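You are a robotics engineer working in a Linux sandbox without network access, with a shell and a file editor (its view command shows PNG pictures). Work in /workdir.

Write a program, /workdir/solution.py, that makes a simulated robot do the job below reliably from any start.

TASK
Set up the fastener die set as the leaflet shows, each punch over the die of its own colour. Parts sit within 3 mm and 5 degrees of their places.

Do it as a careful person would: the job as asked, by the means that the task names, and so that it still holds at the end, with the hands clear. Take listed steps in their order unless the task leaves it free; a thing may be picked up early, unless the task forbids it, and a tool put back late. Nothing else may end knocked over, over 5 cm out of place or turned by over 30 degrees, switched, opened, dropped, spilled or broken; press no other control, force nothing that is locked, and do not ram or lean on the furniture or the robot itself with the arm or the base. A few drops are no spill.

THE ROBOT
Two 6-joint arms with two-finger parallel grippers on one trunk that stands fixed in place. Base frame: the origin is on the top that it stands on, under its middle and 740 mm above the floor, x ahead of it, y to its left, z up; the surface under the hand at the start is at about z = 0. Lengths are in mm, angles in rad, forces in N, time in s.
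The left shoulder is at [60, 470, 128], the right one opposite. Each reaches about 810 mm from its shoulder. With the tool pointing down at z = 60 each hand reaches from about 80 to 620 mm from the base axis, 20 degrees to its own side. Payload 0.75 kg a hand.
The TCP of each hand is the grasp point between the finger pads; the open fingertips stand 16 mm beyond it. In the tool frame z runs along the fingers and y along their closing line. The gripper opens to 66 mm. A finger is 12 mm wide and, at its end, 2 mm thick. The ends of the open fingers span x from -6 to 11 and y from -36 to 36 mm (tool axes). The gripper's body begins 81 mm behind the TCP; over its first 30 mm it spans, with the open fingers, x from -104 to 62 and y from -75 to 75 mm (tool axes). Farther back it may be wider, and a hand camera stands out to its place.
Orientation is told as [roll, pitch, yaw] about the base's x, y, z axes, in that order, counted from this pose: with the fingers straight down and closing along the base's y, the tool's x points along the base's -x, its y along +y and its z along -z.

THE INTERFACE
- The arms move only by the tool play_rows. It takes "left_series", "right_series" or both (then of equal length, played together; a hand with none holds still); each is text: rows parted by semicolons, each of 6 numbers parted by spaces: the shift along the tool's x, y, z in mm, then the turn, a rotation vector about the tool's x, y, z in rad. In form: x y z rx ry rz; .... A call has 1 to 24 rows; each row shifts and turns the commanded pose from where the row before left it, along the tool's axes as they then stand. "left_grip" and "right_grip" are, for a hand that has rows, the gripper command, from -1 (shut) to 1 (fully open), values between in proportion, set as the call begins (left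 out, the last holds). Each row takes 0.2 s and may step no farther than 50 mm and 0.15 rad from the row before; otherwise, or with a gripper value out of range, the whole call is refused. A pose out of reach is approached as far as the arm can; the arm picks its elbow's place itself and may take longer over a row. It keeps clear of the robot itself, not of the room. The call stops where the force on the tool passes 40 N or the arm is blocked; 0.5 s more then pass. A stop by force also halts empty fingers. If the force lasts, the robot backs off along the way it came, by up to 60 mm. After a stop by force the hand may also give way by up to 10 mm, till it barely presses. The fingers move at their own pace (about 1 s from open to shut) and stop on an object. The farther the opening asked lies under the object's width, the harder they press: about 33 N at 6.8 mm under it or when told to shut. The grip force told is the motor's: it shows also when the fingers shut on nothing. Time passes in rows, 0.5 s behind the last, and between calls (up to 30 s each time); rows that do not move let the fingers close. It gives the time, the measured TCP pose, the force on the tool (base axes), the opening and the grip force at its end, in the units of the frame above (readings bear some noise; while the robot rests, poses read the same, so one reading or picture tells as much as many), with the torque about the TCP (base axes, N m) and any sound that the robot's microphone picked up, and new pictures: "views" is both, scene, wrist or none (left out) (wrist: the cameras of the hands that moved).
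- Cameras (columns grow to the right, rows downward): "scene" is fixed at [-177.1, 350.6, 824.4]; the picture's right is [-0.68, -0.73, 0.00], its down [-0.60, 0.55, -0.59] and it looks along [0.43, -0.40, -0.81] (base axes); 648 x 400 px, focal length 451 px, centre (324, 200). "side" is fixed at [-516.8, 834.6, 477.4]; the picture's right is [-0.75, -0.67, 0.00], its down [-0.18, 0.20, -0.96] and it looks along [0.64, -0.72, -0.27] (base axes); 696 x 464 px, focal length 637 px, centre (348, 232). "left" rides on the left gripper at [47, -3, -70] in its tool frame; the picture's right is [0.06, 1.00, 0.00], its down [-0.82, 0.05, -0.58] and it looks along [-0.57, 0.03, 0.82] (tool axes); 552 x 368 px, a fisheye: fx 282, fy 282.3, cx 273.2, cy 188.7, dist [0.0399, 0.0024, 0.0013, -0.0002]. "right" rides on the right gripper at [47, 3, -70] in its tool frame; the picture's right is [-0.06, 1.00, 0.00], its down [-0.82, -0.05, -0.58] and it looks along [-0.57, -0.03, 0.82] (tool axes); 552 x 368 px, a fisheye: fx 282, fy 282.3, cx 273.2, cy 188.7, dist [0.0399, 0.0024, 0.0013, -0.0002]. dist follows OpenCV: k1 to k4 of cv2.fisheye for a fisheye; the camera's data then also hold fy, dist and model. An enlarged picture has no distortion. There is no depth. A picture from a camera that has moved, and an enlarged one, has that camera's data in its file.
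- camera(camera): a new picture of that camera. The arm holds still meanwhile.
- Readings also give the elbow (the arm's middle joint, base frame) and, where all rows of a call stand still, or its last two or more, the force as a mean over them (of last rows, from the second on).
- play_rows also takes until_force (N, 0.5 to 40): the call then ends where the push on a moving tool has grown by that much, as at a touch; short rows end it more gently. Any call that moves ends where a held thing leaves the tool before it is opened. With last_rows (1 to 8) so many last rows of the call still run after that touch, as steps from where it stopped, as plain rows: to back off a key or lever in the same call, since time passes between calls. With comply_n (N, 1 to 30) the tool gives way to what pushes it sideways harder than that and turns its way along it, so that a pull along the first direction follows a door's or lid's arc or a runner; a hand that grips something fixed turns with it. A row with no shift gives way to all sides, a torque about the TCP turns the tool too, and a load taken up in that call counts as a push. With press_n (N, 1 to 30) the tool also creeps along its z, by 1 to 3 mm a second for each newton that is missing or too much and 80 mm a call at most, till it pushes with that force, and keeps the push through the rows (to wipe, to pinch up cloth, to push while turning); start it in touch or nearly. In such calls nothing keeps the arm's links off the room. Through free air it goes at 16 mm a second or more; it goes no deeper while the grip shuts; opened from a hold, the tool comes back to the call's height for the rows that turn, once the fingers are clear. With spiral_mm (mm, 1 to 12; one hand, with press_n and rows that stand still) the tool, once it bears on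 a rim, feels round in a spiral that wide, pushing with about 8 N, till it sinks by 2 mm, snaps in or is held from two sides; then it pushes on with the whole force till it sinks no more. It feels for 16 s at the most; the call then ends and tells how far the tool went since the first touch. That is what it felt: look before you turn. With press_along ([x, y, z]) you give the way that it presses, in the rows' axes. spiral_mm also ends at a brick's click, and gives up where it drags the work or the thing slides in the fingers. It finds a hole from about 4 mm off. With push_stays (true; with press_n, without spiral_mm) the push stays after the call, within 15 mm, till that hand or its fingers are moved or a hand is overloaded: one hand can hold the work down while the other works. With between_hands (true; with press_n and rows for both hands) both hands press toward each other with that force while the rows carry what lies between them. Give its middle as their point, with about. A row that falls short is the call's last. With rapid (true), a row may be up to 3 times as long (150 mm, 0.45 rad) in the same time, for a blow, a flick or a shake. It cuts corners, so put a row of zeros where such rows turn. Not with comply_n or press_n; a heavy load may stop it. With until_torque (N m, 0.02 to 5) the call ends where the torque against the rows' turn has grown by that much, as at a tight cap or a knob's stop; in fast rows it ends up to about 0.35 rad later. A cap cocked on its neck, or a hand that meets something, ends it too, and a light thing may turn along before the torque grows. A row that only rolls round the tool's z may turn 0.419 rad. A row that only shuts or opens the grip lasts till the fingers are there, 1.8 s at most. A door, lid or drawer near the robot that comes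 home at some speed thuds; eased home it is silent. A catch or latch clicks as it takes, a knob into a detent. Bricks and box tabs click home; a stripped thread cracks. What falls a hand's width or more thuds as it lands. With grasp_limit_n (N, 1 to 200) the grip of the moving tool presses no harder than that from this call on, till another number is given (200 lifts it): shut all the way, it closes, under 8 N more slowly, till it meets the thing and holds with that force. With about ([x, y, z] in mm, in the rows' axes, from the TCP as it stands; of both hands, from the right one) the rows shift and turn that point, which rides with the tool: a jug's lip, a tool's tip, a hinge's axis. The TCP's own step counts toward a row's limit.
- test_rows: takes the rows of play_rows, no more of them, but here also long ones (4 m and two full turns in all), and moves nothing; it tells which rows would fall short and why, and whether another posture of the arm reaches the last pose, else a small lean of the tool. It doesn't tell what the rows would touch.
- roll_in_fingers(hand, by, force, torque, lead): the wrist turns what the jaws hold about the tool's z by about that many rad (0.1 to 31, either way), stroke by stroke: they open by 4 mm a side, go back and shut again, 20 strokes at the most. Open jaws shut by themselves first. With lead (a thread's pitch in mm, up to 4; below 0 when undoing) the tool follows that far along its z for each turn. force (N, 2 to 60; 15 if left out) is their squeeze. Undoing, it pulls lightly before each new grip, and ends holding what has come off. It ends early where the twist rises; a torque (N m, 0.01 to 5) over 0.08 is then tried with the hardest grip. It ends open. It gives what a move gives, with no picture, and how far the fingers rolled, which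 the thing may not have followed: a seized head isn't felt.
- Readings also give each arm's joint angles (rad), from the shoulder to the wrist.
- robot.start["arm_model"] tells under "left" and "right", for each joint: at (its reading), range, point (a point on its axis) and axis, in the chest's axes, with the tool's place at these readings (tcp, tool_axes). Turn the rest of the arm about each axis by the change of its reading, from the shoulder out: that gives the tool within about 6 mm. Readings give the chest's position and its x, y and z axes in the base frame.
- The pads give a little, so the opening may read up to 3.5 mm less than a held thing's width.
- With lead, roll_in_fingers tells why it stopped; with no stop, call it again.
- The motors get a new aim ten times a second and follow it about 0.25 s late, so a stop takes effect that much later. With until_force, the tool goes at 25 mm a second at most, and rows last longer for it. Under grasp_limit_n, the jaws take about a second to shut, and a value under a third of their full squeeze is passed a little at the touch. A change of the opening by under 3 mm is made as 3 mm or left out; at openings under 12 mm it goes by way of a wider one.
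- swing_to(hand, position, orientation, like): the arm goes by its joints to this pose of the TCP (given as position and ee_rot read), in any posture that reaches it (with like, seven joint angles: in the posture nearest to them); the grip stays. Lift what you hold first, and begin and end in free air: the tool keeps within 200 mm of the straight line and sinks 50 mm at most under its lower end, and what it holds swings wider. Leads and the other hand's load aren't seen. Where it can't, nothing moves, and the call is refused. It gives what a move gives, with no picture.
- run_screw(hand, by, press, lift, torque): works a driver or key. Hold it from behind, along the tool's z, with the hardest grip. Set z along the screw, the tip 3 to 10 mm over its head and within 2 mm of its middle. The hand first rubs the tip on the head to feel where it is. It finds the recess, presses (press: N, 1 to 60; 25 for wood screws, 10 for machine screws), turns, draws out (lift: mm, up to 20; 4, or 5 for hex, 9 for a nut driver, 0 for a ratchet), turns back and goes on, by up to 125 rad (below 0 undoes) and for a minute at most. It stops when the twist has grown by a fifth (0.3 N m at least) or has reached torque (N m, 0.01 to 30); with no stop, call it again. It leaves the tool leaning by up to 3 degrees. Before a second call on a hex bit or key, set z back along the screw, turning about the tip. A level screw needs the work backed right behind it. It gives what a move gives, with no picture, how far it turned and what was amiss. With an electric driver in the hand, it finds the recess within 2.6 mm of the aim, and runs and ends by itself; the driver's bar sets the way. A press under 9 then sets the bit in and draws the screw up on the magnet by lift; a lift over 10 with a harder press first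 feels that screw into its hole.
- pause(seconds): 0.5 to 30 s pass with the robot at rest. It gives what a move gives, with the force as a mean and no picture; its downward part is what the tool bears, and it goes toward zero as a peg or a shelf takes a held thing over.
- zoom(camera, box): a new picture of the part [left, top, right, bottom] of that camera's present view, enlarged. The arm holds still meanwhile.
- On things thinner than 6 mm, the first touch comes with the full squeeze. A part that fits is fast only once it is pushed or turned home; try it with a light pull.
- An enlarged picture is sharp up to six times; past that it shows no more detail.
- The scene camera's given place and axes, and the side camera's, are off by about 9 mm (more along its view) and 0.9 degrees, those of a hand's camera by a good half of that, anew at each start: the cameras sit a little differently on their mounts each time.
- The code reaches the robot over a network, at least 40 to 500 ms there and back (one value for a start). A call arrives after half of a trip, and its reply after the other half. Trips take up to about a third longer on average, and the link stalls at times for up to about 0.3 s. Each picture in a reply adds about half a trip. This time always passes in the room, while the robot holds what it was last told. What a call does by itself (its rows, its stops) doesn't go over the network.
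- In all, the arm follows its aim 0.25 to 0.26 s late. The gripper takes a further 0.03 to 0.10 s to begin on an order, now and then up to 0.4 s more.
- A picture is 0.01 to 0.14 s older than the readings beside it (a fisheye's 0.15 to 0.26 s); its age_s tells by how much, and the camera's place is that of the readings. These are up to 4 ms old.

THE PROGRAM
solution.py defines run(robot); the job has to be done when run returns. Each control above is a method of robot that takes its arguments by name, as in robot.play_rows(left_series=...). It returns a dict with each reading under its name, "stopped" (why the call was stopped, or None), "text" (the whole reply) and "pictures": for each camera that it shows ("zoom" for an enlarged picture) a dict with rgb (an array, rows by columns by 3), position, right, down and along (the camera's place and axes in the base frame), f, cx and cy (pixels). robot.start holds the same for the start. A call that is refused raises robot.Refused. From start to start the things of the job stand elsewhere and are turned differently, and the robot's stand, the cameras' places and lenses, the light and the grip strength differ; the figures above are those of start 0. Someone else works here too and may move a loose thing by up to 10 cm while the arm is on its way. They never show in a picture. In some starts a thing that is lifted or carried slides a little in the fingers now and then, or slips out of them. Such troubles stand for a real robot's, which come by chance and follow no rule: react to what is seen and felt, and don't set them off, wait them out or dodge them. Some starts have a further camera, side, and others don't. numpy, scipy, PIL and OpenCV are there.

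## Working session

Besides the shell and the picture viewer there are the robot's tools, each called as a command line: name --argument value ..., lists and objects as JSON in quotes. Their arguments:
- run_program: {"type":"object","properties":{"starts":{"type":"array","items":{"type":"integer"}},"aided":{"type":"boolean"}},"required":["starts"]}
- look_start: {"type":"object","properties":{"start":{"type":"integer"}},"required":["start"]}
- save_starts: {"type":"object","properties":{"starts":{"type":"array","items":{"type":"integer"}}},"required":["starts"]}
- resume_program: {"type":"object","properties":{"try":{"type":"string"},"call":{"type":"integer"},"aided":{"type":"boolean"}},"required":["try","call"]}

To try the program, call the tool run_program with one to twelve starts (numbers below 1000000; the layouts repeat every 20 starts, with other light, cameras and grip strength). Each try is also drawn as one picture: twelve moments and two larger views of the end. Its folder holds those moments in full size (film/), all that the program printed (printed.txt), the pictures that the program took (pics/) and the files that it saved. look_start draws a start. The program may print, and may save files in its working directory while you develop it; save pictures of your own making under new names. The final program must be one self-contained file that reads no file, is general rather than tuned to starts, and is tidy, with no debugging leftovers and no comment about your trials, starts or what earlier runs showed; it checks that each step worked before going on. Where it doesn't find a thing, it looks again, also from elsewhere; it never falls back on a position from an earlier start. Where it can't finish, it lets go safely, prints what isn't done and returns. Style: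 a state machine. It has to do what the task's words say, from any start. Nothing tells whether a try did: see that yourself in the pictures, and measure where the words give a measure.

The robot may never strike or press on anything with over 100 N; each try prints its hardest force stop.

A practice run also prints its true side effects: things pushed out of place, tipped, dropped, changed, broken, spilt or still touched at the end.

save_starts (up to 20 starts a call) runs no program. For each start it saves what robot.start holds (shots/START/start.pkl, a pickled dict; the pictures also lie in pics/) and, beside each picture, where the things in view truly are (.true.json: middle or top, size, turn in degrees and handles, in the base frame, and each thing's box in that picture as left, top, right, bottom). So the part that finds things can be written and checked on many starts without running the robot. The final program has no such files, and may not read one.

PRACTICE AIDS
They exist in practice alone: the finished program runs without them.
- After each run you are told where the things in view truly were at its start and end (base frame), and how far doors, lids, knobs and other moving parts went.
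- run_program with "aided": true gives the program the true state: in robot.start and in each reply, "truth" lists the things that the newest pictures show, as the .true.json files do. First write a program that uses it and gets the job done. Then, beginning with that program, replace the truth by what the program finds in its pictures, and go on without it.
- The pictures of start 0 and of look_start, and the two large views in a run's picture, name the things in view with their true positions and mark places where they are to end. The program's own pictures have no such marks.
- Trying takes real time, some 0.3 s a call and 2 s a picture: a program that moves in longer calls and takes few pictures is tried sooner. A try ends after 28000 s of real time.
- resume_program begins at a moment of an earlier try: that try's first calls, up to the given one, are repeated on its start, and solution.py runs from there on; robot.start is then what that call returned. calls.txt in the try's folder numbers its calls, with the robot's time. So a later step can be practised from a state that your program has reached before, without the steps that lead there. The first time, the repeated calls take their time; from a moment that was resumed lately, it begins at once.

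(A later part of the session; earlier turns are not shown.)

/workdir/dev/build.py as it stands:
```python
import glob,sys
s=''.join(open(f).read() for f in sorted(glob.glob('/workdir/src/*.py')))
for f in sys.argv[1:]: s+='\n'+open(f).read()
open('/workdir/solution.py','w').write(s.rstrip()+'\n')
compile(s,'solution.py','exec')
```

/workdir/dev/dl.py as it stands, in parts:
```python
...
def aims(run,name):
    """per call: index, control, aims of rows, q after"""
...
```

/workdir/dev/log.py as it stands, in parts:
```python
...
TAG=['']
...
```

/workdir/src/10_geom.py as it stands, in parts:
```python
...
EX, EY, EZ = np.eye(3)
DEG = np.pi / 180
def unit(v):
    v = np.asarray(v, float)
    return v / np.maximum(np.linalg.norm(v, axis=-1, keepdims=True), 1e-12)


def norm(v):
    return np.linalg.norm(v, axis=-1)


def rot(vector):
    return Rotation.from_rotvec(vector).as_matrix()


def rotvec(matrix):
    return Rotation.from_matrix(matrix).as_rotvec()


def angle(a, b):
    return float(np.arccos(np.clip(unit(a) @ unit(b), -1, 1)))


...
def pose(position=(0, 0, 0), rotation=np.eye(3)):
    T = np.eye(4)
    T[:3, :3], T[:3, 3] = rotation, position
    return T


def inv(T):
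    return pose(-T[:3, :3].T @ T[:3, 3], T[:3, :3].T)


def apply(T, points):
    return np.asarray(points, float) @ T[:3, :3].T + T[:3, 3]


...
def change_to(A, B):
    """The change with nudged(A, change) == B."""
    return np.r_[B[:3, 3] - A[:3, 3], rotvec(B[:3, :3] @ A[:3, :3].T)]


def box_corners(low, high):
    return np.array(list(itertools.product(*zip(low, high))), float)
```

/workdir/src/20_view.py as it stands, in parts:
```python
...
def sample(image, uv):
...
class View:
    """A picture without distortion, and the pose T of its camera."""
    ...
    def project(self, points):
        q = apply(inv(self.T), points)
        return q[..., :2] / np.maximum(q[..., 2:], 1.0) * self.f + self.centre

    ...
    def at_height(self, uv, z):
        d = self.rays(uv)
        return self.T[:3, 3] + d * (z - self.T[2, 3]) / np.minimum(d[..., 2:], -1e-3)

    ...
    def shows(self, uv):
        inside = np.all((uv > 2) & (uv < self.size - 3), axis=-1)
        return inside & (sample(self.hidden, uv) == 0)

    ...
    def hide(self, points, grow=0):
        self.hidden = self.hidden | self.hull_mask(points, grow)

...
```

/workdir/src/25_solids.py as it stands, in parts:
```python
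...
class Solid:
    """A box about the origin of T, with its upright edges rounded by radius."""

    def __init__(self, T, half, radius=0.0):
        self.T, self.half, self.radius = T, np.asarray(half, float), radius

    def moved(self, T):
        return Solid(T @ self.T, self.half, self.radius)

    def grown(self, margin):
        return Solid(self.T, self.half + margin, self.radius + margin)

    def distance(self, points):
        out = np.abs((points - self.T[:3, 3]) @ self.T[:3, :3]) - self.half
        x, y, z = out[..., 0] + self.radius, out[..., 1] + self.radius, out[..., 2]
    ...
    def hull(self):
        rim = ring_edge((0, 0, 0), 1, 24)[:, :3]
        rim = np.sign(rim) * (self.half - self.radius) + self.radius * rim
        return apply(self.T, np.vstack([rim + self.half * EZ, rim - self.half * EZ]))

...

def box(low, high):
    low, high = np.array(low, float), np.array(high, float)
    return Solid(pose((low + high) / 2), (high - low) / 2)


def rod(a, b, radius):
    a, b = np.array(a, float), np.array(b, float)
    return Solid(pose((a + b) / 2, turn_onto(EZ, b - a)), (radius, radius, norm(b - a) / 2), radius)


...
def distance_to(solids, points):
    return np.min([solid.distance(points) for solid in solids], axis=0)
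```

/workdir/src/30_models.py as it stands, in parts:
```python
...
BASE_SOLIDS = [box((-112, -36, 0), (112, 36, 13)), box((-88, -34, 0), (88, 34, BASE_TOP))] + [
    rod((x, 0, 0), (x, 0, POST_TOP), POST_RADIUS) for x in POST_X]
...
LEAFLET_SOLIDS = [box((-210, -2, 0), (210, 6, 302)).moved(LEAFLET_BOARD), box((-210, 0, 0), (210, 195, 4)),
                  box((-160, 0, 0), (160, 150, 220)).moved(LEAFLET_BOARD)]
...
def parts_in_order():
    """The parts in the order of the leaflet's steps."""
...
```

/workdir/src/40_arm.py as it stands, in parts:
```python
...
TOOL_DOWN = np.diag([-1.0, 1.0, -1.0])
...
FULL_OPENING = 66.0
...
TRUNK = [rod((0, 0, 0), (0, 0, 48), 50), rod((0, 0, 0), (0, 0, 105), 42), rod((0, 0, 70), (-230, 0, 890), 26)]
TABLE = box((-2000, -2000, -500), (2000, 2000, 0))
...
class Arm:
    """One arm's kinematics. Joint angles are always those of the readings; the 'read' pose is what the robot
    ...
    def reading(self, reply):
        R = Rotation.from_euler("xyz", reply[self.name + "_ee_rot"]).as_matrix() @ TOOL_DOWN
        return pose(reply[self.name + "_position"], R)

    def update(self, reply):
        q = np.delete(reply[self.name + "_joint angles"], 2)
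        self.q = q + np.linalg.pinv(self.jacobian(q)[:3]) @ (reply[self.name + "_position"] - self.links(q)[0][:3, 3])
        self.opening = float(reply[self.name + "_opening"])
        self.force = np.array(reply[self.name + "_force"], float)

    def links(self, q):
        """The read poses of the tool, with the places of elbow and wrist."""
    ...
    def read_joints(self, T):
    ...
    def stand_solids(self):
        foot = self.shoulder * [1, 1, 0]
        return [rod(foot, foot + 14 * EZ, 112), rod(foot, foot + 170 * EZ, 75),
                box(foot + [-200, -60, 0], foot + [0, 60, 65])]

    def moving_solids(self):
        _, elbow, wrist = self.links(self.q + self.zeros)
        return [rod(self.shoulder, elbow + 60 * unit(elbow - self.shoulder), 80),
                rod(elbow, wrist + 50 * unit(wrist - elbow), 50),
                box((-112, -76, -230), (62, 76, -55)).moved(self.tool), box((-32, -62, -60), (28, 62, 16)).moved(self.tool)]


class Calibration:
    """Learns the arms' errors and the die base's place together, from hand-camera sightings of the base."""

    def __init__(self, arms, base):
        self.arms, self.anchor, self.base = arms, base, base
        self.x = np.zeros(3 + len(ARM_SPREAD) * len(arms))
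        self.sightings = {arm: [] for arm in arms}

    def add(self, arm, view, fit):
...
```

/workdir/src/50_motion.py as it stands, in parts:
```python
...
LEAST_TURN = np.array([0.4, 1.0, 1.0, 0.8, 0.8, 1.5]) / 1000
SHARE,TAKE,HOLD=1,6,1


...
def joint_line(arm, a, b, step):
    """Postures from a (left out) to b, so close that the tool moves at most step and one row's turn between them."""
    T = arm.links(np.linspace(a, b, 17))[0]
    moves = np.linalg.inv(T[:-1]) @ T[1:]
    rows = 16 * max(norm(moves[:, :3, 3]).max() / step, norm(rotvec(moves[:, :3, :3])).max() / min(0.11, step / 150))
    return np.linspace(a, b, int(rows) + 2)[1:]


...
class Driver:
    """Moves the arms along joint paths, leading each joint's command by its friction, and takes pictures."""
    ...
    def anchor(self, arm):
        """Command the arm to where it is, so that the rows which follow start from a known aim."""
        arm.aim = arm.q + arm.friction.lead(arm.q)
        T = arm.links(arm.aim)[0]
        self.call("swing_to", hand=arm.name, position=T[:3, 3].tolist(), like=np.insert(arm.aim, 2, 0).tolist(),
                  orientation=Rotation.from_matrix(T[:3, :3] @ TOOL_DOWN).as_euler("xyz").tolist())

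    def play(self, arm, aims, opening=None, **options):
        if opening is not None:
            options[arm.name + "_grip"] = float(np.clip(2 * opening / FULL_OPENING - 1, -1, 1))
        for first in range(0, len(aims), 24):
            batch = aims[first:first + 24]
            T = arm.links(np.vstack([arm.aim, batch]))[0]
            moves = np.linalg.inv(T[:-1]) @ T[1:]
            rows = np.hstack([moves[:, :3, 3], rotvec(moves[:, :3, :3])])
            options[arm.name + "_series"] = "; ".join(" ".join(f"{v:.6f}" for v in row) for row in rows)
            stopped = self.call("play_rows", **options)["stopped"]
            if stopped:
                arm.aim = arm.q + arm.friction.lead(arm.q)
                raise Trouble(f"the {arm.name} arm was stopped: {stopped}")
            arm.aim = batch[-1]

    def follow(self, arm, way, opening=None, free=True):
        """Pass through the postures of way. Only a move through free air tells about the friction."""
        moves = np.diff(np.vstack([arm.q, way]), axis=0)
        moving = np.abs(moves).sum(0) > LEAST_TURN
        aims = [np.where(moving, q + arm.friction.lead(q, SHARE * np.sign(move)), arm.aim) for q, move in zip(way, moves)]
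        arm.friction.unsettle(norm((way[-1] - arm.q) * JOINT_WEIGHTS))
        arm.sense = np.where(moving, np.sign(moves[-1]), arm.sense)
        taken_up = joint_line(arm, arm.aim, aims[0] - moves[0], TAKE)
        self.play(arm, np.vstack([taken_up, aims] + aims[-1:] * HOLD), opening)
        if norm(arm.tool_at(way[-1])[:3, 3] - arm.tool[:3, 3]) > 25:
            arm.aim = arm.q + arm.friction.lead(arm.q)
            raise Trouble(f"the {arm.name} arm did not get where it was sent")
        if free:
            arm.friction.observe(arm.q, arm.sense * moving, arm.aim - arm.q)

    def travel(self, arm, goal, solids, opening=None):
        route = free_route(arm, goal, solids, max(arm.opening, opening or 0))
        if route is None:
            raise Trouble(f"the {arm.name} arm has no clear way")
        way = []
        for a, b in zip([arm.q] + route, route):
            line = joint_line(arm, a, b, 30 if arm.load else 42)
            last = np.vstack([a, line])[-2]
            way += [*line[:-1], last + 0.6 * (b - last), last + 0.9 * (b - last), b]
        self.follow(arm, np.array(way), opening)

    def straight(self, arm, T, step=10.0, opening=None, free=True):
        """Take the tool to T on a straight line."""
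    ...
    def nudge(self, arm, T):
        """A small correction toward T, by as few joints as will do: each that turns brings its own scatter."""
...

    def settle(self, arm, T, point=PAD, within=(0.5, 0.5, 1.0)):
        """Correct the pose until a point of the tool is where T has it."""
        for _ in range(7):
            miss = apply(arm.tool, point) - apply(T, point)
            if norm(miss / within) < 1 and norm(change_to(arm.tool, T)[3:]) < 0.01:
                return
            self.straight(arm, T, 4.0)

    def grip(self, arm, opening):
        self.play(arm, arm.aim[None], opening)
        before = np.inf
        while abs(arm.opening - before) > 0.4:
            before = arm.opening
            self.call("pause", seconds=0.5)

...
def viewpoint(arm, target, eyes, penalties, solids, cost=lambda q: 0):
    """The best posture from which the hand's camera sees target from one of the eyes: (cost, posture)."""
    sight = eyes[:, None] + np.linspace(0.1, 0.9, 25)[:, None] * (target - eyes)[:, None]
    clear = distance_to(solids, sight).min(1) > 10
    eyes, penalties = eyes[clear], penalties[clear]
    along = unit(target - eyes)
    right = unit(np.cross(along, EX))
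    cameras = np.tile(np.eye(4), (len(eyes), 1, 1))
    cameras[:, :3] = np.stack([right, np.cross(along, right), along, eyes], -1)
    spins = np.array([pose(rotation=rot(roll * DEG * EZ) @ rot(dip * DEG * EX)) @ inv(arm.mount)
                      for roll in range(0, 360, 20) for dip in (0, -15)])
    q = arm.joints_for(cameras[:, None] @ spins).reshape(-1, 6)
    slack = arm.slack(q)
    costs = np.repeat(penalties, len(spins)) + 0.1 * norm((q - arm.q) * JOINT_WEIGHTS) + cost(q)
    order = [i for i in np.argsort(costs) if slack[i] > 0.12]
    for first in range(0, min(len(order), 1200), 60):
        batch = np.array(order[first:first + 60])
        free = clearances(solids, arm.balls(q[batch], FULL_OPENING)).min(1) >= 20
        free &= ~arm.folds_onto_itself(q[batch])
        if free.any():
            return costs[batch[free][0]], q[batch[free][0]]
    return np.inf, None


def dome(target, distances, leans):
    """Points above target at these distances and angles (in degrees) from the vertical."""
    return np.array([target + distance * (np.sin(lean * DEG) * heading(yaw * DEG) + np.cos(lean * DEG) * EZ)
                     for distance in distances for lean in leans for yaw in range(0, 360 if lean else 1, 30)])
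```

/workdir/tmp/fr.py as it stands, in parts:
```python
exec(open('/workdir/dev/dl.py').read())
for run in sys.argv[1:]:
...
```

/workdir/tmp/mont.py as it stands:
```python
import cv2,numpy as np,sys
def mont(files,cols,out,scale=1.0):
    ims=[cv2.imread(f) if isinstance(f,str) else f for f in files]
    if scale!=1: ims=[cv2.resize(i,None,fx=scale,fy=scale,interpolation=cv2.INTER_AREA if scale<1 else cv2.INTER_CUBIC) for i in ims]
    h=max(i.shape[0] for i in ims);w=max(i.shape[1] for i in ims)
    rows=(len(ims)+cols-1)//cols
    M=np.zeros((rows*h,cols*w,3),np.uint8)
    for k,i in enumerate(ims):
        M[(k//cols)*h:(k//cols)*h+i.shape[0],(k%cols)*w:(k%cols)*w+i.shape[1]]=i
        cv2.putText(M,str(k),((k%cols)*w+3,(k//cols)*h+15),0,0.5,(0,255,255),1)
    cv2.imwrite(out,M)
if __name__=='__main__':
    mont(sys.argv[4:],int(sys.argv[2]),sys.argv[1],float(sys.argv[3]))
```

```bash
cd /workdir && cat > tmp/a.py <<'E'
exec(open('/workdir/dev/dl.py').read())
for s in(20,40):
    a,O=aims(f'runs/008_start{s}','left')
    E=np.array([change_to(a.links(o[2][-1])[0],a.links(o[3])[0])*[1,1,1,1e3,1e3,1e3] for o in O])
    for i in range(0,len(E),27): print(s,i,E[i:i+27].mean(0))
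    print(E[-3:],O[-1][4]['text'][:200],O[-1][4]['stopped'])
    print(set(o[4]['text'].split('t: ')[0] for o in O))
E
python tmp/a.py
```

```text
20 0 [  2.68   3.03 -14.36  33.41  14.85  10.41]
20 27 [ -0.4    0.96 -15.26  32.19  16.07  -0.33]
20 54 [  0.16   1.21 -14.28  30.31  13.56  -0.06]
20 81 [  0.98   0.53 -14.24  28.57  12.72  -1.77]
20 108 [-0.09  0.22 -6.01 10.02  7.71  0.05]
20 135 [ 0.76  0.39 -5.21  5.54  7.69  1.65]
20 162 [ 1.14  0.5  -5.58  6.68  7.69  1.77]
20 189 [ 0.51  0.27 -5.07  6.66  5.91  0.05]
20 216 [ 8.38  6.08 -5.2   9.51  5.65 22.01]
[[  1.21   1.2   -3.56   1.2    7.61   0.85]
 [  2.29   0.83  -2.04  -0.92   5.7   -0.11]
 [ 28.18  21.84 -12.11  39.15   4.36  78.52]] t: 384.6
left_position: [354.6, 39.4, 153.7]
left_ee_rot: [0.005, 0.021, -1.927]
left_force: [-5.6, 23.8, -4.2]
left_torque: [-1.56, 0.41, 0.26]
left_opening: 66.0
left_grip_force: 0.1
left_joint angl None
{''}
40 0 [ -1.85   0.48 -11.49  24.88  11.41   0.08]
40 27 [ -0.26   1.57 -12.21  26.29  13.16   0.61]
40 54 [ -0.41   1.01 -11.85  26.98  11.09   1.77]
40 81 [ -0.96   1.2  -11.14  24.58   9.22  -0.84]
40 108 [-1.91  2.03 -3.05 12.09  6.71 -0.84]
40 135 [-2.    4.08 -2.31 12.15  8.11 -2.66]
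40 162 [-1.74  3.96 -2.29 12.02  9.17 -0.91]
40 189 [-1.24  3.67 -1.06  7.21  6.46 -0.09]
40 216 [ -1.24   3.77 -10.8   24.27  12.06  -1.85]
40 243 [ -1.12   3.14 -13.76  30.62  13.98  -6.11]
40 270 [ -0.88   3.48 -14.41  30.59  14.61  -4.47]
40 297 [ -2.34   2.63 -11.93  27.72  10.21  -6.1 ]
40 324 [ -4.08   0.87 -15.56  27.53  17.16  -6.27]
[[ -4.11   0.67 -15.57  26.68  16.56  -6.06]
 [ -4.29   0.92 -15.67  27.83  17.73  -5.97]
 [ -3.99   1.4  -15.1   27.9   17.78  -6.98]] t: 605.8
left_position: [326.6, 22.6, 146.1]
left_ee_rot: [0.0, -0.004, -2.0]
left_force: [8.0, -14.1, 2.1]
left_torque: [0.04, 0.08, 0.09]
left_opening: 66.1
left_grip_force: 0.0
left_joint angles: [ None
{''}
```

```bash
cd /workdir
cat >> dev/dl.py <<'E'
def truth(s):
    out=[]
    for f in glob.glob(f'/workdir/shots/{s%20}/pics/*.true.json'):
        for t in json.load(open(f))['things']:
            if not any(o['name']==t['name'] and norm(np.array(o['centre'])-t['centre'])<3 for o in out): out.append(t)
    return out
E
cat > tmp/a.py <<'E'
exec(open('/workdir/dev/dl.py').read())
ims=[]
for s in range(20):
    st=pickle.load(open(f'shots/{s}/start.pkl','rb')); v=View(st['pictures']['scene'])
    X,Y=np.meshgrid(np.arange(800,-600,-3.7),np.arange(700,-700,-3.7),indexing='ij'); P=np.stack([X,Y,0*X],-1); uv=v.project(P)
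    im=(sample(v.rgb,uv)*v.shows(uv)[...,None])[:,:,::-1].copy()
    px=lambda p:(int((700-p[1])/3.7),int((800-p[0])/3.7))
    for t in truth(s):
        if t['name']=='leaflet':
            C=apply(pose(t['centre'],rot(t['yaw']*DEG*EZ)),[[-210,-96,0],[210,-96,0],[210,96,0],[-210,96,0]]); cv2.polylines(im,[np.array([px(c) for c in C])],True,(255,0,255))
        else: cv2.circle(im,px(t['centre']),3,(0,255,255),1)
    cv2.drawMarker(im,px(v.at_height(v.centre,0)),(0,0,255))
    for h in('left','right'): cv2.drawMarker(im,px(st[h+'_position']),(255,255,0),cv2.MARKER_SQUARE,8)
    for p in((0,0),(60,470),(60,-470)): cv2.circle(im,px(p),10,(255,255,255),1)
    ims.append(im)
mont(ims,5,'tmp/m0.png')
E
python tmp/a.py
```

```text
(no output)
```

View /workdir/tmp/m0.png

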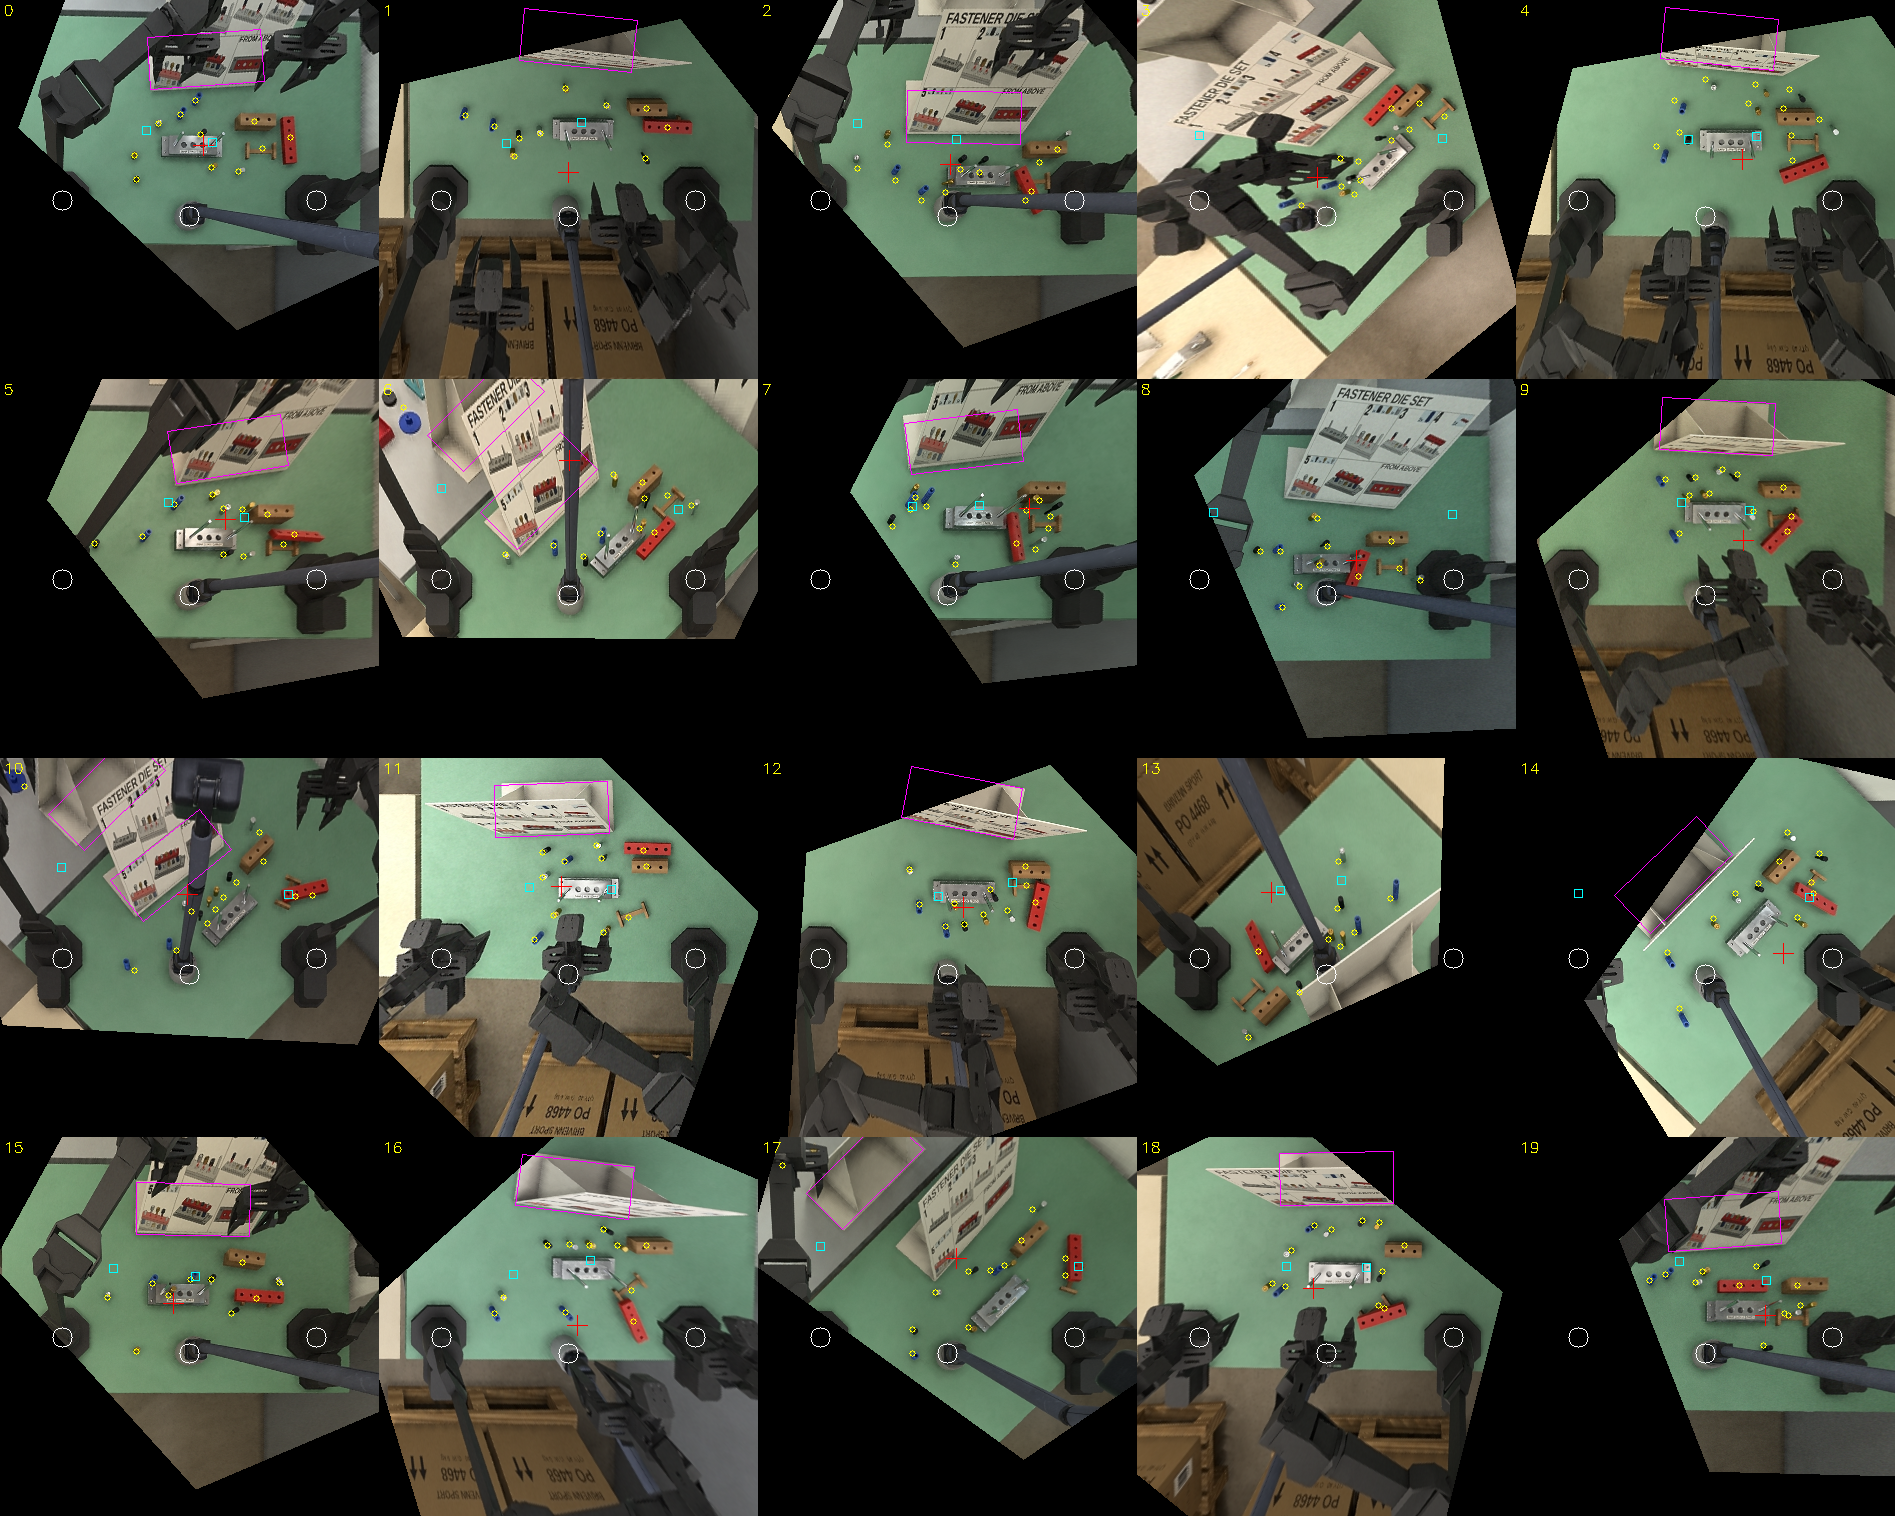

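```bash
cd /workdir && python - <<'E'
s=open('/workdir/src/50_motion.py').read()
s=s.replace("SHARE,TAKE,HOLD=1,6,1\n","").replace("SHARE * np.sign(move)","np.sign(move)").replace("moves[0], TAKE)","moves[0], 4)").replace("[taken_up, aims] + aims[-1:] * HOLD","[taken_up, aims, aims[-1]]")
a=s.index('    def settle('); b=s.index('    def grip(')
s=s[:a]+'''    def settle(self, arm, T, across=0.6, upward=1.2):
        for _ in range(8):
            miss = change_to(arm.tool, T)
            if norm(miss[:2]) < across and abs(miss[2]) < upward and norm(miss[3:]) < across / 55:
                return
            if norm(miss[:3]) > 4:
                self.straight(arm, T, 4.0)
            else:
                self.nudge(arm, T)

'''+s[b:]
open('/workdir/src/50_motion.py','w').write(s)
E
cat > src/80_bench.py <<'E'
# ---------------------------------------------------------------- the bench: what is where

PARKED = np.array([0.0, -0.5, 1.75, 0.0, 1.6, 0.0])
SURVEY_SPOTS = [np.array([x, y, 0.0]) for y in (330, 0, -330) for x in (410, 130, -150)]
SPOT_AREA = box_corners((-200, -200, 0), (200, 200, 0))
# Until the leaflet is found, it may stand anywhere but at the arms' own feet.
UNEXPLORED = [box((-900, -300, 0), (900, 300, 272)), box((250, -900, 0), (900, 900, 272)),
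              box((-900, -900, 0), (-150, 900, 272))]


class Bench:
    """Keeps track of the things on the table, and sends the hand cameras to look for them."""

    def __init__(self, driver):
        self.driver, self.arms = driver, driver.arms
        self.parts = parts_in_order()
        self.base = self.leaflet = self.calibration = None
        self.wood = []
        self.working = self.arms[0]

    def robot_solids(self, arm):
        others = [solid for other in self.arms if other is not arm for solid in other.moving_solids(PARKED)]
        return TRUNK + others + [solid for each in self.arms for solid in each.stand_solids()]

    def solids(self, arm, without=None):
        """All that an arm has to keep clear of while the other one is parked."""
        solids = [TABLE] + self.robot_solids(arm) + self.wood
        solids += UNEXPLORED if self.leaflet is None else [solid.moved(self.leaflet) for solid in LEAFLET_SOLIDS]
        solids += [] if self.base is None else [solid.moved(self.base) for solid in BASE_SOLIDS]
        return solids + [solid for part in self.parts if part is not without and part.T is not None for solid in part.solids()]

    def park(self, arm):
        if norm(arm.q - PARKED) > 0.1:
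            others = [solid for other in self.arms if other is not arm for solid in other.moving_solids(other.q)]
            self.driver.travel(arm, PARKED, self.solids(arm) + others)

    def go(self, arm, q, opening=None, without=None, extra=()):
        for other in self.arms:
            if other is not arm:
                self.park(other)
        self.working = arm
        self.driver.travel(arm, q, self.solids(arm, without) + list(extra), opening)

    def look(self, points):
        arm = self.working
        view = self.driver.look(arm, points)
        for solid in self.robot_solids(arm) + arm.moving_solids(arm.q)[:1]:
            view.hide(solid.hull())
        return view

    def go_see(self, target, eyes, penalties, arms=None, extra=(), cost=lambda q: 0):
        """Take a hand's camera to the best of the eyes; tell whether any could be reached."""
        options = []
        for arm in arms or self.arms:
            price, q = viewpoint(arm, target, eyes, penalties, self.solids(arm) + list(extra), cost)
            options.append((price + 0.25 * (arm is not self.working), arm, q))
        _, arm, q = min(options, key=lambda option: option[0])
        if q is not None:
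            self.go(arm, q, FULL_OPENING, extra=extra)
        return q is not None

    def survey(self, spots, used_eyes=()):
        """Wide pictures of each spot from two places above."""
        views, eyes_of = [], [[] for _ in spots]
        for spot, known in zip(spots, eyes_of):
            for _ in range(2 - len(known)):
                eyes = dome(spot, (420, 470, 520), (0, 12, 24, 33, 40))
                penalties = 4 * (1 - unit(eyes - spot)[:, 2]) + 0.3 * (eyes[:, 0] < 0)
                penalties += sum(2.0 * (norm(eyes - eye) < 150) for eye in known)
                penalties += sum(0.3 * (norm(eyes - eye) < 60) for eye in used_eyes)
                if not self.go_see(spot, eyes, penalties):
                    break
                camera = self.working.tool @ self.working.mount
                for other, seen_from in zip(spots, eyes_of):
                    x, y, z = apply(inv(camera), other)
                    in_sight = abs(x) < 0.6 * z and -0.4 * z < y < 0.15 * z and angle(camera[:3, 3] - other, EZ) < 0.65
                    fresh = len(seen_from) < 2 and all(norm(eye - camera[:3, 3]) > 120 for eye in seen_from)
                    if other is spot or in_sight and fresh:
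                        views.append(self.look(other + SPOT_AREA))
                        seen_from.append(camera[:3, 3])
        return views


E
python - <<'E'
s=open('/workdir/src/40_arm.py').read()
a=s.index('    def moving_solids('); b=s.index('class Calibration')
s=s[:a]+'''    def moving_solids(self, q):
        tool, elbow, wrist = self.links(q + self.zeros)
        return [rod(self.shoulder, elbow + 60 * unit(elbow - self.shoulder), 70),
                rod(elbow, wrist + 50 * unit(wrist - elbow), 50),
                box((-112, -76, -230), (62, 76, -55)).moved(tool), box((-32, -62, -60), (28, 62, 16)).moved(tool)]


'''+s[b:]
open('/workdir/src/40_arm.py','w').write(s)
s=open('/workdir/src/50_motion.py').read()
s=s.replace("clear = distance_to(solids, sight).min(1) > 10","clear = distance_to([solid for solid in solids if solid.opaque], sight).min(1) > 5")
s=s.replace("sight = eyes[:, None] + np.linspace(0.1, 0.9, 25)[:, None] * (target - eyes)[:, None]","sight = np.linspace(eyes, target + 30 * unit(eyes - target), 30, axis=1)")
open('/workdir/src/50_motion.py','w').write(s)
s=open('/workdir/src/25_solids.py').read()
s=s.replace('''rounded by radius."""

    def __init__(self, T, half, radius=0.0):
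        self.T, self.half, self.radius = T, np.asarray(half, float), radius
''','''rounded by radius.
    One that is not opaque only marks room to keep out of."""

    def __init__(self, T, half, radius=0.0, opaque=True):
        self.T, self.half, self.radius, self.opaque = T, np.asarray(half, float), radius, opaque
''').replace("self.half, self.radius)\n\n    def grown","self.half, self.radius, self.opaque)\n\n    def grown").replace("def box(low, high):","def box(low, high, opaque=True):").replace("(high - low) / 2)","(high - low) / 2, 0.0, opaque)")
open('/workdir/src/25_solids.py','w').write(s)
s=open('/workdir/src/80_bench.py').read()
s=s.replace("272))","272), False)")
open('/workdir/src/80_bench.py','w').write(s)
E
cat > dev/fake.py <<'E'
class Fake:
    """kinematic stand-in for dry runs (grey pictures)"""
    class Refused(Exception): pass
    def __init__(s,n):
        s.start=pickle.load(open(f'/workdir/shots/{n%20}/start.pkl','rb')); s.a={h:Arm(h,s.start) for h in('left','right')}; s.T={h:a.reading(s.start) for h,a in s.a.items()}; s.o=dict(left=66.,right=66.); s.t=0; s.n=0; s.z=0; s.trace=[]
    def reply(s):
        s.n+=1; s.t+=.7
        r=dict(stopped=None,text='',t=s.t,pictures={})
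        for h,T in s.T.items():
            r.update({h+'_position':T[:3,3].tolist(),h+'_ee_rot':Rotation.from_matrix(T[:3,:3]@TOOL_DOWN).as_euler('xyz'),h+'_joint angles':np.insert(s.a[h].read_joints(T),2,0),h+'_opening':s.o[h],h+'_force':[0,0,0],h+'_grip_force':0})
        return r
    def swing_to(s,hand,position,orientation,like=None): s.T[hand]=pose(position,Rotation.from_euler('xyz',orientation).as_matrix()@TOOL_DOWN); return s.reply()
    def pause(s,seconds): return s.reply()
    def play_rows(s,**k):
        for h in s.T:
            if h+'_grip' in k: s.o[h]=33*(1+k[h+'_grip'])
            if h+'_series' in k:
                for r in k[h+'_series'].split(';'):
                    r=np.array(r.split(),float); assert norm(r[:3])<=50 and norm(r[3:])<=.15,r
                    s.T[h]=s.T[h]@pose(r[:3],rot(r[3:])); s.t+=.2; s.trace.append((h,s.T[h]))
        return s.reply()
    def zoom(s,camera,box):
        s.z+=1; C=s.T[camera]@s.a[camera].read_mount
        return dict(pictures=dict(zoom=dict(rgb=np.full((552,552,3),100,np.uint8),position=C[:3,3],right=C[:3,0],down=C[:3,1],along=C[:3,2],f=400,cx=276,cy=276)))
E
cat > dev/e6.py <<'E'
@logged
def run(robot):
    d=Driver(robot)
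    for a in d.arms: d.anchor(a)
    b=Bench(d); TAG[0]='survey'
    b.survey(SURVEY_SPOTS)
E
cat > tmp/a.py <<'E'
exec(open('/workdir/dev/dl.py').read()); exec(open('/workdir/dev/fake.py').read())
for s in range(20):
    r=Fake(s); d=Driver(r); b=Bench(d); t=time.time()
    try: V=b.survey(SURVEY_SPOTS)
    except Trouble as e: print(e)
    print(s,r.n,r.z,round(r.t),round(time.time()-t,1),''.join(v.arm.name[0] for v in V),min([T[2,3] for h,T in r.trace[30:]],default=0))
E
python tmp/a.py; python dev/build.py dev/log.py dev/e6.py
```

```text
0 44 18 114 0.7 llllllllllllrrrrrr 285.2779928281267
1 37 18 94 0.7 llllllllllllrrrrrr 306.42894930710986
2 35 18 89 0.6 llllllllllllrrrrrr 277.13011944705903
3 37 18 87 0.5 llllllllllllrrrrrr 307.0229745345762
4 44 18 113 0.6 llllllllllllrrrrrr 306.714659579939
5 44 18 113 0.6 llllllllllllrrrrrr 306.97054742652415Traceback (most recent call last):
  File "/workdir/tmp/a.py", line 4, in <module>
    try: V=b.survey(SURVEY_SPOTS)
           ~~~~~~~~^^^^^^^^^^^^^^
  File "/workdir/src/80_bench.py", line 71, in survey
    if not self.go_see(spot, eyes, penalties):
           ~~~~~~~~~~~^^^^^^^^^^^^^^^^^^^^^^^
  File "/workdir/src/80_bench.py", line 59, in go_see
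    self.go(arm, q, FULL_OPENING, extra=extra)
    ~~~~~~~^^^^^^^^^^^^^^^^^^^^^^^^^^^^^^^^^^^
  File "/workdir/src/80_bench.py", line 42, in go
    self.driver.travel(arm, q, self.solids(arm, without) + list(extra), opening)
    ~~~~~~~~~~~~~~~~~~^^^^^^^^^^^^^^^^^^^^^^^^^^^^^^^^^^^^^^^^^^^^^^^^^^^^^^^^^^
  File "/workdir/src/50_motion.py", line 109, in travel
    self.follow(arm, np.array(way), opening)
    ~~~~~~~~~~~^^^^^^^^^^^^^^^^^^^^^^^^^^^^^
  File "/workdir/src/50_motion.py", line 93, in follow
    self.play(arm, np.vstack([taken_up, aims, aims[-1]]), opening)
    ~~~~~~~~~^^^^^^^^^^^^^^^^^^^^^^^^^^^^^^^^^^^^^^^^^^^^^^^^^^^^^
  File "/workdir/src/50_motion.py", line 79, in play
    stopped = self.call("play_rows", **options)["stopped"]
              ~~~~~~~~~^^^^^^^^^^^^^^^^^^^^^^^^
  File "/workdir/src/50_motion.py", line 54, in call
    reply = getattr(self.robot, control)(**arguments)
  File "<string>", line 19, in play_rows
AssertionError: [-20.27 -29.73  37.49  -0.02  -0.01  -0.01]
```

```bash
cd /workdir && python - <<'E'
s=open('/workdir/src/50_motion.py').read()
s=s.replace('''so close that the tool moves at most step and one row's turn between them."""''','''so close that the tool moves at most step between them and turns in proportion."""''')
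s=s.replace("rows = 16 * max(norm(moves[:, :3, 3]).max() / step, norm(rotvec(moves[:, :3, :3])).max() / min(0.11, step / 150))","rows = 16 * max(norm(moves[:, :3, 3]).max(), 335 * norm(rotvec(moves[:, :3, :3])).max()) / step")
s=s.replace('''        for first in range(0, len(aims), 24):''','''        aims = np.vstack([joint_line(arm, a, b, 48) for a, b in zip([arm.aim, *aims], aims)])
        for first in range(0, len(aims), 24):''')
s=s.replace("30 if arm.load else 42","35 if arm.load else 45").replace("moves[0], 4)","moves[0], 5)")
open('/workdir/src/50_motion.py','w').write(s)
E
python tmp/a.py | tail -14; python dev/build.py dev/log.py dev/e6.py
```

```text
6 34 18 78 0.7 llllllllllllrrrrrr 306.59647032518274
7 36 18 85 0.7 llllllllllllrrrrrr 306.7777396527516
8 31 18 70 0.6 llllllllllllrrrrrr 306.9592938847931
9 42 18 101 0.7 llllllllllllrrrrrr 306.9834393839981
10 34 18 78 0.6 llllllllllllrrrrrr 306.7393908957033
11 36 18 85 0.6 llllllllllllrrrrrr 307.1321859382338
12 42 18 100 0.7 llllllllllllrrrrrr 306.80920344990466
13 42 18 102 0.7 llllllllllllrrrrrr 306.79308350740104
14 34 18 77 0.5 llllllllllllrrrrrr 306.4283466386641
15 35 18 83 0.6 llllllllllllrrrrrr 306.992726556799
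16 41 18 100 0.7 llllllllllllrrrrrr 306.7509872549295
17 34 18 78 0.6 llllllllllllrrrrrr 306.75979607216027
18 42 18 101 0.7 llllllllllllrrrrrr 306.7924878498846
19 42 18 99 0.7 llllllllllllrrrrrr 306.7469640454194
```

run_program --starts '[102,108,113,110,111,115]' --aided true

```text
start 102: the program ran to its end; ended at 78 s after 52 calls; force stops 0; side effects: none; picture: runs/009_start102/film.png
truly, at the start (base frame, mm): snap die middle [178.0, 332.0, 12.0], turned 155.0 degrees; snap punch middle [247.0, -407.0, 19.0], turned -100.0 degrees; eyelet die middle [264.0, 220.0, 12.0], turned 161.0 degrees; eyelet punch middle [88.0, 6.0, 16.0], turned -74.0 degrees; rivet die middle [174.0, -51.0, 12.0], turned 119.0 degrees; rivet punch middle [162.0, -118.0, 19.0], turned 117.0 degrees; die spring middle [133.0, 192.0, 20.0], turned -150.0 degrees; die spring middle [60.0, 95.0, 20.0], turned 90.0 degrees; punch plate middle [57.0, -288.0, 16.0], turned 29.0 degrees; punch holder middle [200.0, -340.0, 17.0], turned -90.0 degrees; plate rest middle [92.0, -312.0, 6.0], turned -89.0 degrees
truly, at the end (base frame, mm): snap die middle [178.0, 332.0, 12.0], turned 155.0 degrees; snap punch middle [247.0, -407.0, 19.0], turned -100.0 degrees; eyelet die middle [264.0, 220.0, 12.0], turned 161.0 degrees; eyelet punch middle [88.0, 6.0, 16.0], turned -74.0 degrees; rivet die middle [174.0, -51.0, 12.0], turned 119.0 degrees; rivet punch middle [162.0, -118.0, 19.0], turned 117.0 degrees; die spring middle [133.0, 192.0, 20.0], turned -150.0 degrees; die spring middle [60.0, 95.0, 20.0], turned 90.0 degrees; punch plate middle [57.0, -288.0, 16.0], turned 29.0 degrees; plate rest middle [92.0, -312.0, 6.0], turned -89.0 degrees

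start 108: the program ran to its end; ended at 87 s after 49 calls; force stops 0; side effects: none; picture: runs/009_start108/film.png
truly, at the start (base frame, mm): snap die middle [34.0, 100.0, 12.0], turned 111.0 degrees; snap punch middle [53.0, -350.0, 19.0], turned -123.0 degrees; eyelet die middle [284.0, 34.0, 12.0], turned 146.0 degrees; eyelet punch middle [110.0, 23.0, 31.0], turned 100.0 degrees; rivet die middle [163.0, 244.0, 12.0], turned -13.0 degrees; rivet punch middle [181.0, -4.0, 19.0], turned -22.0 degrees; die spring middle [163.0, 168.0, 20.0], turned -33.0 degrees; die spring middle [-47.0, 163.0, 20.0], turned 10.0 degrees; punch plate middle [69.0, -119.0, 18.0], turned -19.0 degrees; punch holder middle [200.0, -240.0, 17.0], turned -90.0 degrees; leaflet middle [434.0, -83.0, 133.0], turned -96.0 degrees; plate rest middle [100.0, -270.0, 6.0], turned -90.0 degrees
truly, at the end (base frame, mm): snap die middle [34.0, 100.0, 12.0], turned 111.0 degrees; snap punch middle [53.0, -350.0, 19.0], turned -123.0 degrees; eyelet die middle [284.0, 34.0, 12.0], turned 146.0 degrees; eyelet punch middle [110.0, 23.0, 31.0], turned 100.0 degrees; rivet die middle [163.0, 244.0, 12.0], turned -13.0 degrees; rivet punch middle [181.0, -4.0, 19.0], turned -22.0 degrees; die spring middle [163.0, 168.0, 20.0], turned -33.0 degrees; die spring middle [-47.0, 163.0, 20.0], turned 10.0 degrees; punch plate middle [69.0, -119.0, 18.0], turned -19.0 degrees
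e 997, in run
    try: main(r)
         ~~~~^^^
  File "solution.py", line 1007, in run
    b.survey(SURVEY_SPOTS)
    ~~~~~~~~^^^^^^^^^^^^^^
  File "solution.py", line 957, in survey
    if not self.go_see(spot, eyes, penalties):
           ~~~~~~~~~~~^^^^^^^^^^^^^^^^^^^^^^^
  File "solution.py", line 945, in go_see
    self.go(arm, q, FULL_OPENING, extra=extra)
    ~~~~~~~^^^^^^^^^^^^^^^^^^^^^^^^^^^^^^^^^^^
  File "solution.py", line 928, in go
    self.driver.travel(arm, q, self.solids(arm, without) + list(extra), opening)
    ~~~~~~~~~~~~~~~~~~^^^^^^^^^^^^^^^^^^^^^^^^^^^^^^^^^^^^^^^^^^^^^^^^^^^^^^^^^^
  File "solution.py", line 796, in travel
    self.follow(arm, np.array(way), opening)
    ~~~~~~~~~~~^^^^^^^^^^^^^^^^^^^^^^^^^^^^^
  File "solution.py", line 780, in follow
    self.play(arm, np.vstack([taken_up, aims, aims[-1]]), opening)
    ~~~~~~~~~^^^^^^^^^^^^^^^^^^^^^^^^^^^^^^^^^^^^^^^^^^^^^^^^^^^^^
  File "solution.py", line 769, in play
    raise Trouble(f"the {arm.name} arm was stopped: {stopped}")
<run_path>.Trouble: the right arm was stopped: stopped in row 9 (right hand): the arm was blocked (upper arm on something outside); the commanded pose is now the measured one

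start 113: the program ran to its end; ended at 113 s after 62 calls; force stops 0; side effects: none; picture: runs/009_start113/film.png
truly, at the start (base frame, mm): snap die middle [416.0, -46.0, 12.0], turned -128.0 degrees; snap punch middle [-235.0, 286.0, 19.0], turned 125.0 degrees; eyelet die middle [127.0, -7.0, 12.0], turned 100.0 degrees; eyelet punch middle [104.0, -53.0, 19.0], turned -90.0 degrees; rivet die middle [245.0, -42.0, 12.0], turned 44.0 degrees; rivet punch middle [-67.0, 100.0, 19.0], turned -141.0 degrees; die spring middle [153.0, -105.0, 20.0], turned -58.0 degrees; die spring middle [279.0, -238.0, 20.0], turned 100.0 degrees; punch plate middle [83.0, 252.0, 13.0], turned 25.0 degrees
truly, at the end (base frame, mm): snap die middle [416.0, -46.0, 12.0], turned -128.0 degrees; snap punch middle [-235.0, 286.0, 19.0], turned 125.0 degrees; eyelet die middle [127.0, -7.0, 12.0], turned 100.0 degrees; eyelet punch middle [104.0, -53.0, 19.0], turned -90.0 degrees; rivet die middle [245.0, -42.0, 12.0], turned 44.0 degrees; rivet punch middle [-67.0, 100.0, 19.0], turned -141.0 degrees; die spring middle [153.0, -105.0, 20.0], turned -58.0 degrees; die spring middle [279.0, -238.0, 20.0], turned 100.0 degrees; punch plate middle [83.0, 252.0, 13.0], turned 25.0 degrees; leaflet middle [-116.0, -149.0, 133.0], turned 126.0 degrees

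start 110: the program ran to its end; ended at 110 s after 54 calls; force stops 0; side effects: none; picture: runs/009_start110/film.png
truly, at the start (base frame, mm): snap die middle [232.0, -10.0, 12.0], turned -69.0 degrees; snap punch middle [523.0, -259.0, 19.0], turned 28.0 degrees; eyelet die middle [285.0, -126.0, 12.0], turned 99.0 degrees; eyelet punch middle [238.0, -98.0, 19.0], turned -53.0 degrees; rivet die middle [340.0, -176.0, 12.0], turned 27.0 degrees; rivet punch middle [189.0, -66.0, 19.0], turned 67.0 degrees; die spring middle [86.0, 47.0, 20.0], turned -173.0 degrees; die spring middle [12.0, 202.0, 20.0], turned -153.0 degrees; punch plate middle [290.0, -455.0, 10.0], turned 105.0 degrees; plate rest middle [288.0, -393.0, 6.0], turned -24.0 degrees; punch holder middle [417.0, -276.0, 17.0], turned -45.0 degrees
truly, at the end (base frame, mm): snap die middle [232.0, -10.0, 12.0], turned -69.0 degrees; snap punch middle [523.0, -259.0, 19.0], turned 28.0 degrees; eyelet die middle [285.0, -126.0, 12.0], turned 99.0 degrees; eyelet punch middle [238.0, -98.0, 19.0], turned -53.0 degrees; rivet die middle [340.0, -176.0, 12.0], turned 27.0 degrees; rivet punch middle [189.0, -66.0, 19.0], turned 67.0 degrees; die spring middle [86.0, 47.0, 20.0], turned -173.0 degrees; die spring middle [12.0, 202.0, 20.0], turned -153.0 degrees; punch plate middle [290.0, -455.0, 10.0], turned 105.0 degrees

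start 111: the program ran to its end; ended at 112 s after 61 calls; force stops 0; side effects: none; picture: runs/009_start111/film.png
truly, at the start (base frame, mm): snap die middle [357.0, 96.0, 12.0], turned -8.0 degrees; snap punch middle [476.0, -106.0, 19.0], turned 18.0 degrees; eyelet die middle [218.0, 54.0, 12.0], turned -179.0 degrees; eyelet punch middle [156.0, -132.0, 19.0], turned 143.0 degrees; rivet die middle [450.0, 96.0, 12.0], turned -106.0 degrees; rivet punch middle [430.0, -123.0, 19.0], turned -137.0 degrees; die spring middle [416.0, 12.0, 20.0], turned 131.0 degrees; die spring middle [127.0, 123.0, 20.0], turned 125.0 degrees; punch plate middle [459.0, -279.0, 7.0], turned -91.0 degrees; plate rest middle [211.0, -224.0, 6.0], turned -69.0 degrees; punch holder middle [400.0, -290.0, 17.0], turned -90.0 degrees; leaflet middle [608.0, 61.0, 133.0], turned -88.0 degrees
truly, at the end (base frame, mm): snap die middle [357.0, 96.0, 12.0], turned -8.0 degrees; snap punch middle [476.0, -106.0, 19.0], turned 18.0 degrees; eyelet die middle [218.0, 54.0, 12.0], turned -179.0 degrees; eyelet punch middle [156.0, -132.0, 19.0], turned 143.0 degrees; rivet die middle [450.0, 96.0, 12.0], turned -106.0 degrees; rivet punch middle [430.0, -123.0, 19.0], turned -137.0 degrees; die spring middle [416.0, 12.0, 20.0], turned 131.0 degrees; die spring middle [127.0, 123.0, 20.0], turned 125.0 degrees; punch plate middle [459.0, -279.0, 7.0], turned -91.0 degrees

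start 115: the program ran to its end; ended at 93 s after 55 calls; force stops 0; side effects: none; picture: runs/009_start115/film.png
truly, at the start (base frame, mm): snap die middle [206.0, 301.0, 12.0], turned 158.0 degrees; snap punch middle [261.0, -334.0, 9.0], turned -45.0 degrees; eyelet die middle [7.0, 195.0, 12.0], turned 149.0 degrees; eyelet punch middle [215.0, 75.0, 31.0], turned 147.0 degrees; rivet die middle [271.0, -81.0, 12.0], turned 53.0 degrees; rivet punch middle [146.0, -156.0, 19.0], turned -114.0 degrees; die spring middle [259.0, 137.0, 20.0], turned -47.0 degrees; die spring middle [272.0, -6.0, 20.0], turned -172.0 degrees; punch plate middle [201.0, -250.0, 19.0], turned -94.0 degrees; leaflet middle [533.0, -15.0, 133.0], turned -91.0 degrees; punch holder middle [337.0, -197.0, 17.0], turned -98.0 degrees; plate rest middle [201.0, -250.0, 6.0], turned -94.0 degrees
truly, at the end (base frame, mm): snap die middle [206.0, 301.0, 12.0], turned 158.0 degrees; snap punch middle [261.0, -334.0, 9.0], turned -45.0 degrees; eyelet die middle [7.0, 195.0, 12.0], turned 149.0 degrees; eyelet punch middle [215.0, 75.0, 31.0], turned 147.0 degrees; rivet die middle [271.0, -81.0, 12.0], turned 53.0 degrees; rivet punch middle [146.0, -156.0, 19.0], turned -114.0 degrees; die spring middle [259.0, 137.0, 20.0], turned -47.0 degrees; die spring middle [272.0, -6.0, 20.0], turned -172.0 degrees; punch plate middle [201.0, -250.0, 19.0], turned -94.0 degrees
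```

```bash
cd /workdir && cat > tmp/a.py <<'E'
exec(open('/workdir/dev/dl.py').read())
a,O=aims('runs/009_start108','right')
print(O[-2][3],O[-1][3],O[-1][2][-1],O[-1][4]['right_elbow'],O[-1][4]['right_position'],O[-1][4]['right_force'])
fs=sorted(glob.glob('runs/009_start108/film/*')); print(fs[-3:])
mont([f for f in fs if f.endswith('png')][-3:]+['runs/009_start108/pics/000_side.png','shots/8/pics/000_side.png','shots/8/pics/000_scene.png'],3,'tmp/m0.png',0.9)
E
python tmp/a.py
```

```text
[ 0.85 -0.76  2.24  0.98  2.04  1.48] [ 1.31 -0.76  1.7   0.92  2.02  1.83] [ 1.46 -0.75  1.67  0.91  2.01  1.85] [18.1, -628.1, 387.1] [-59.4, -361.4, 424.5] [0.8, 1.2, 3.8]
['runs/009_start108/film/09_71s.png', 'runs/009_start108/film/10_83s.png', 'runs/009_start108/film/11_87s.png']
```

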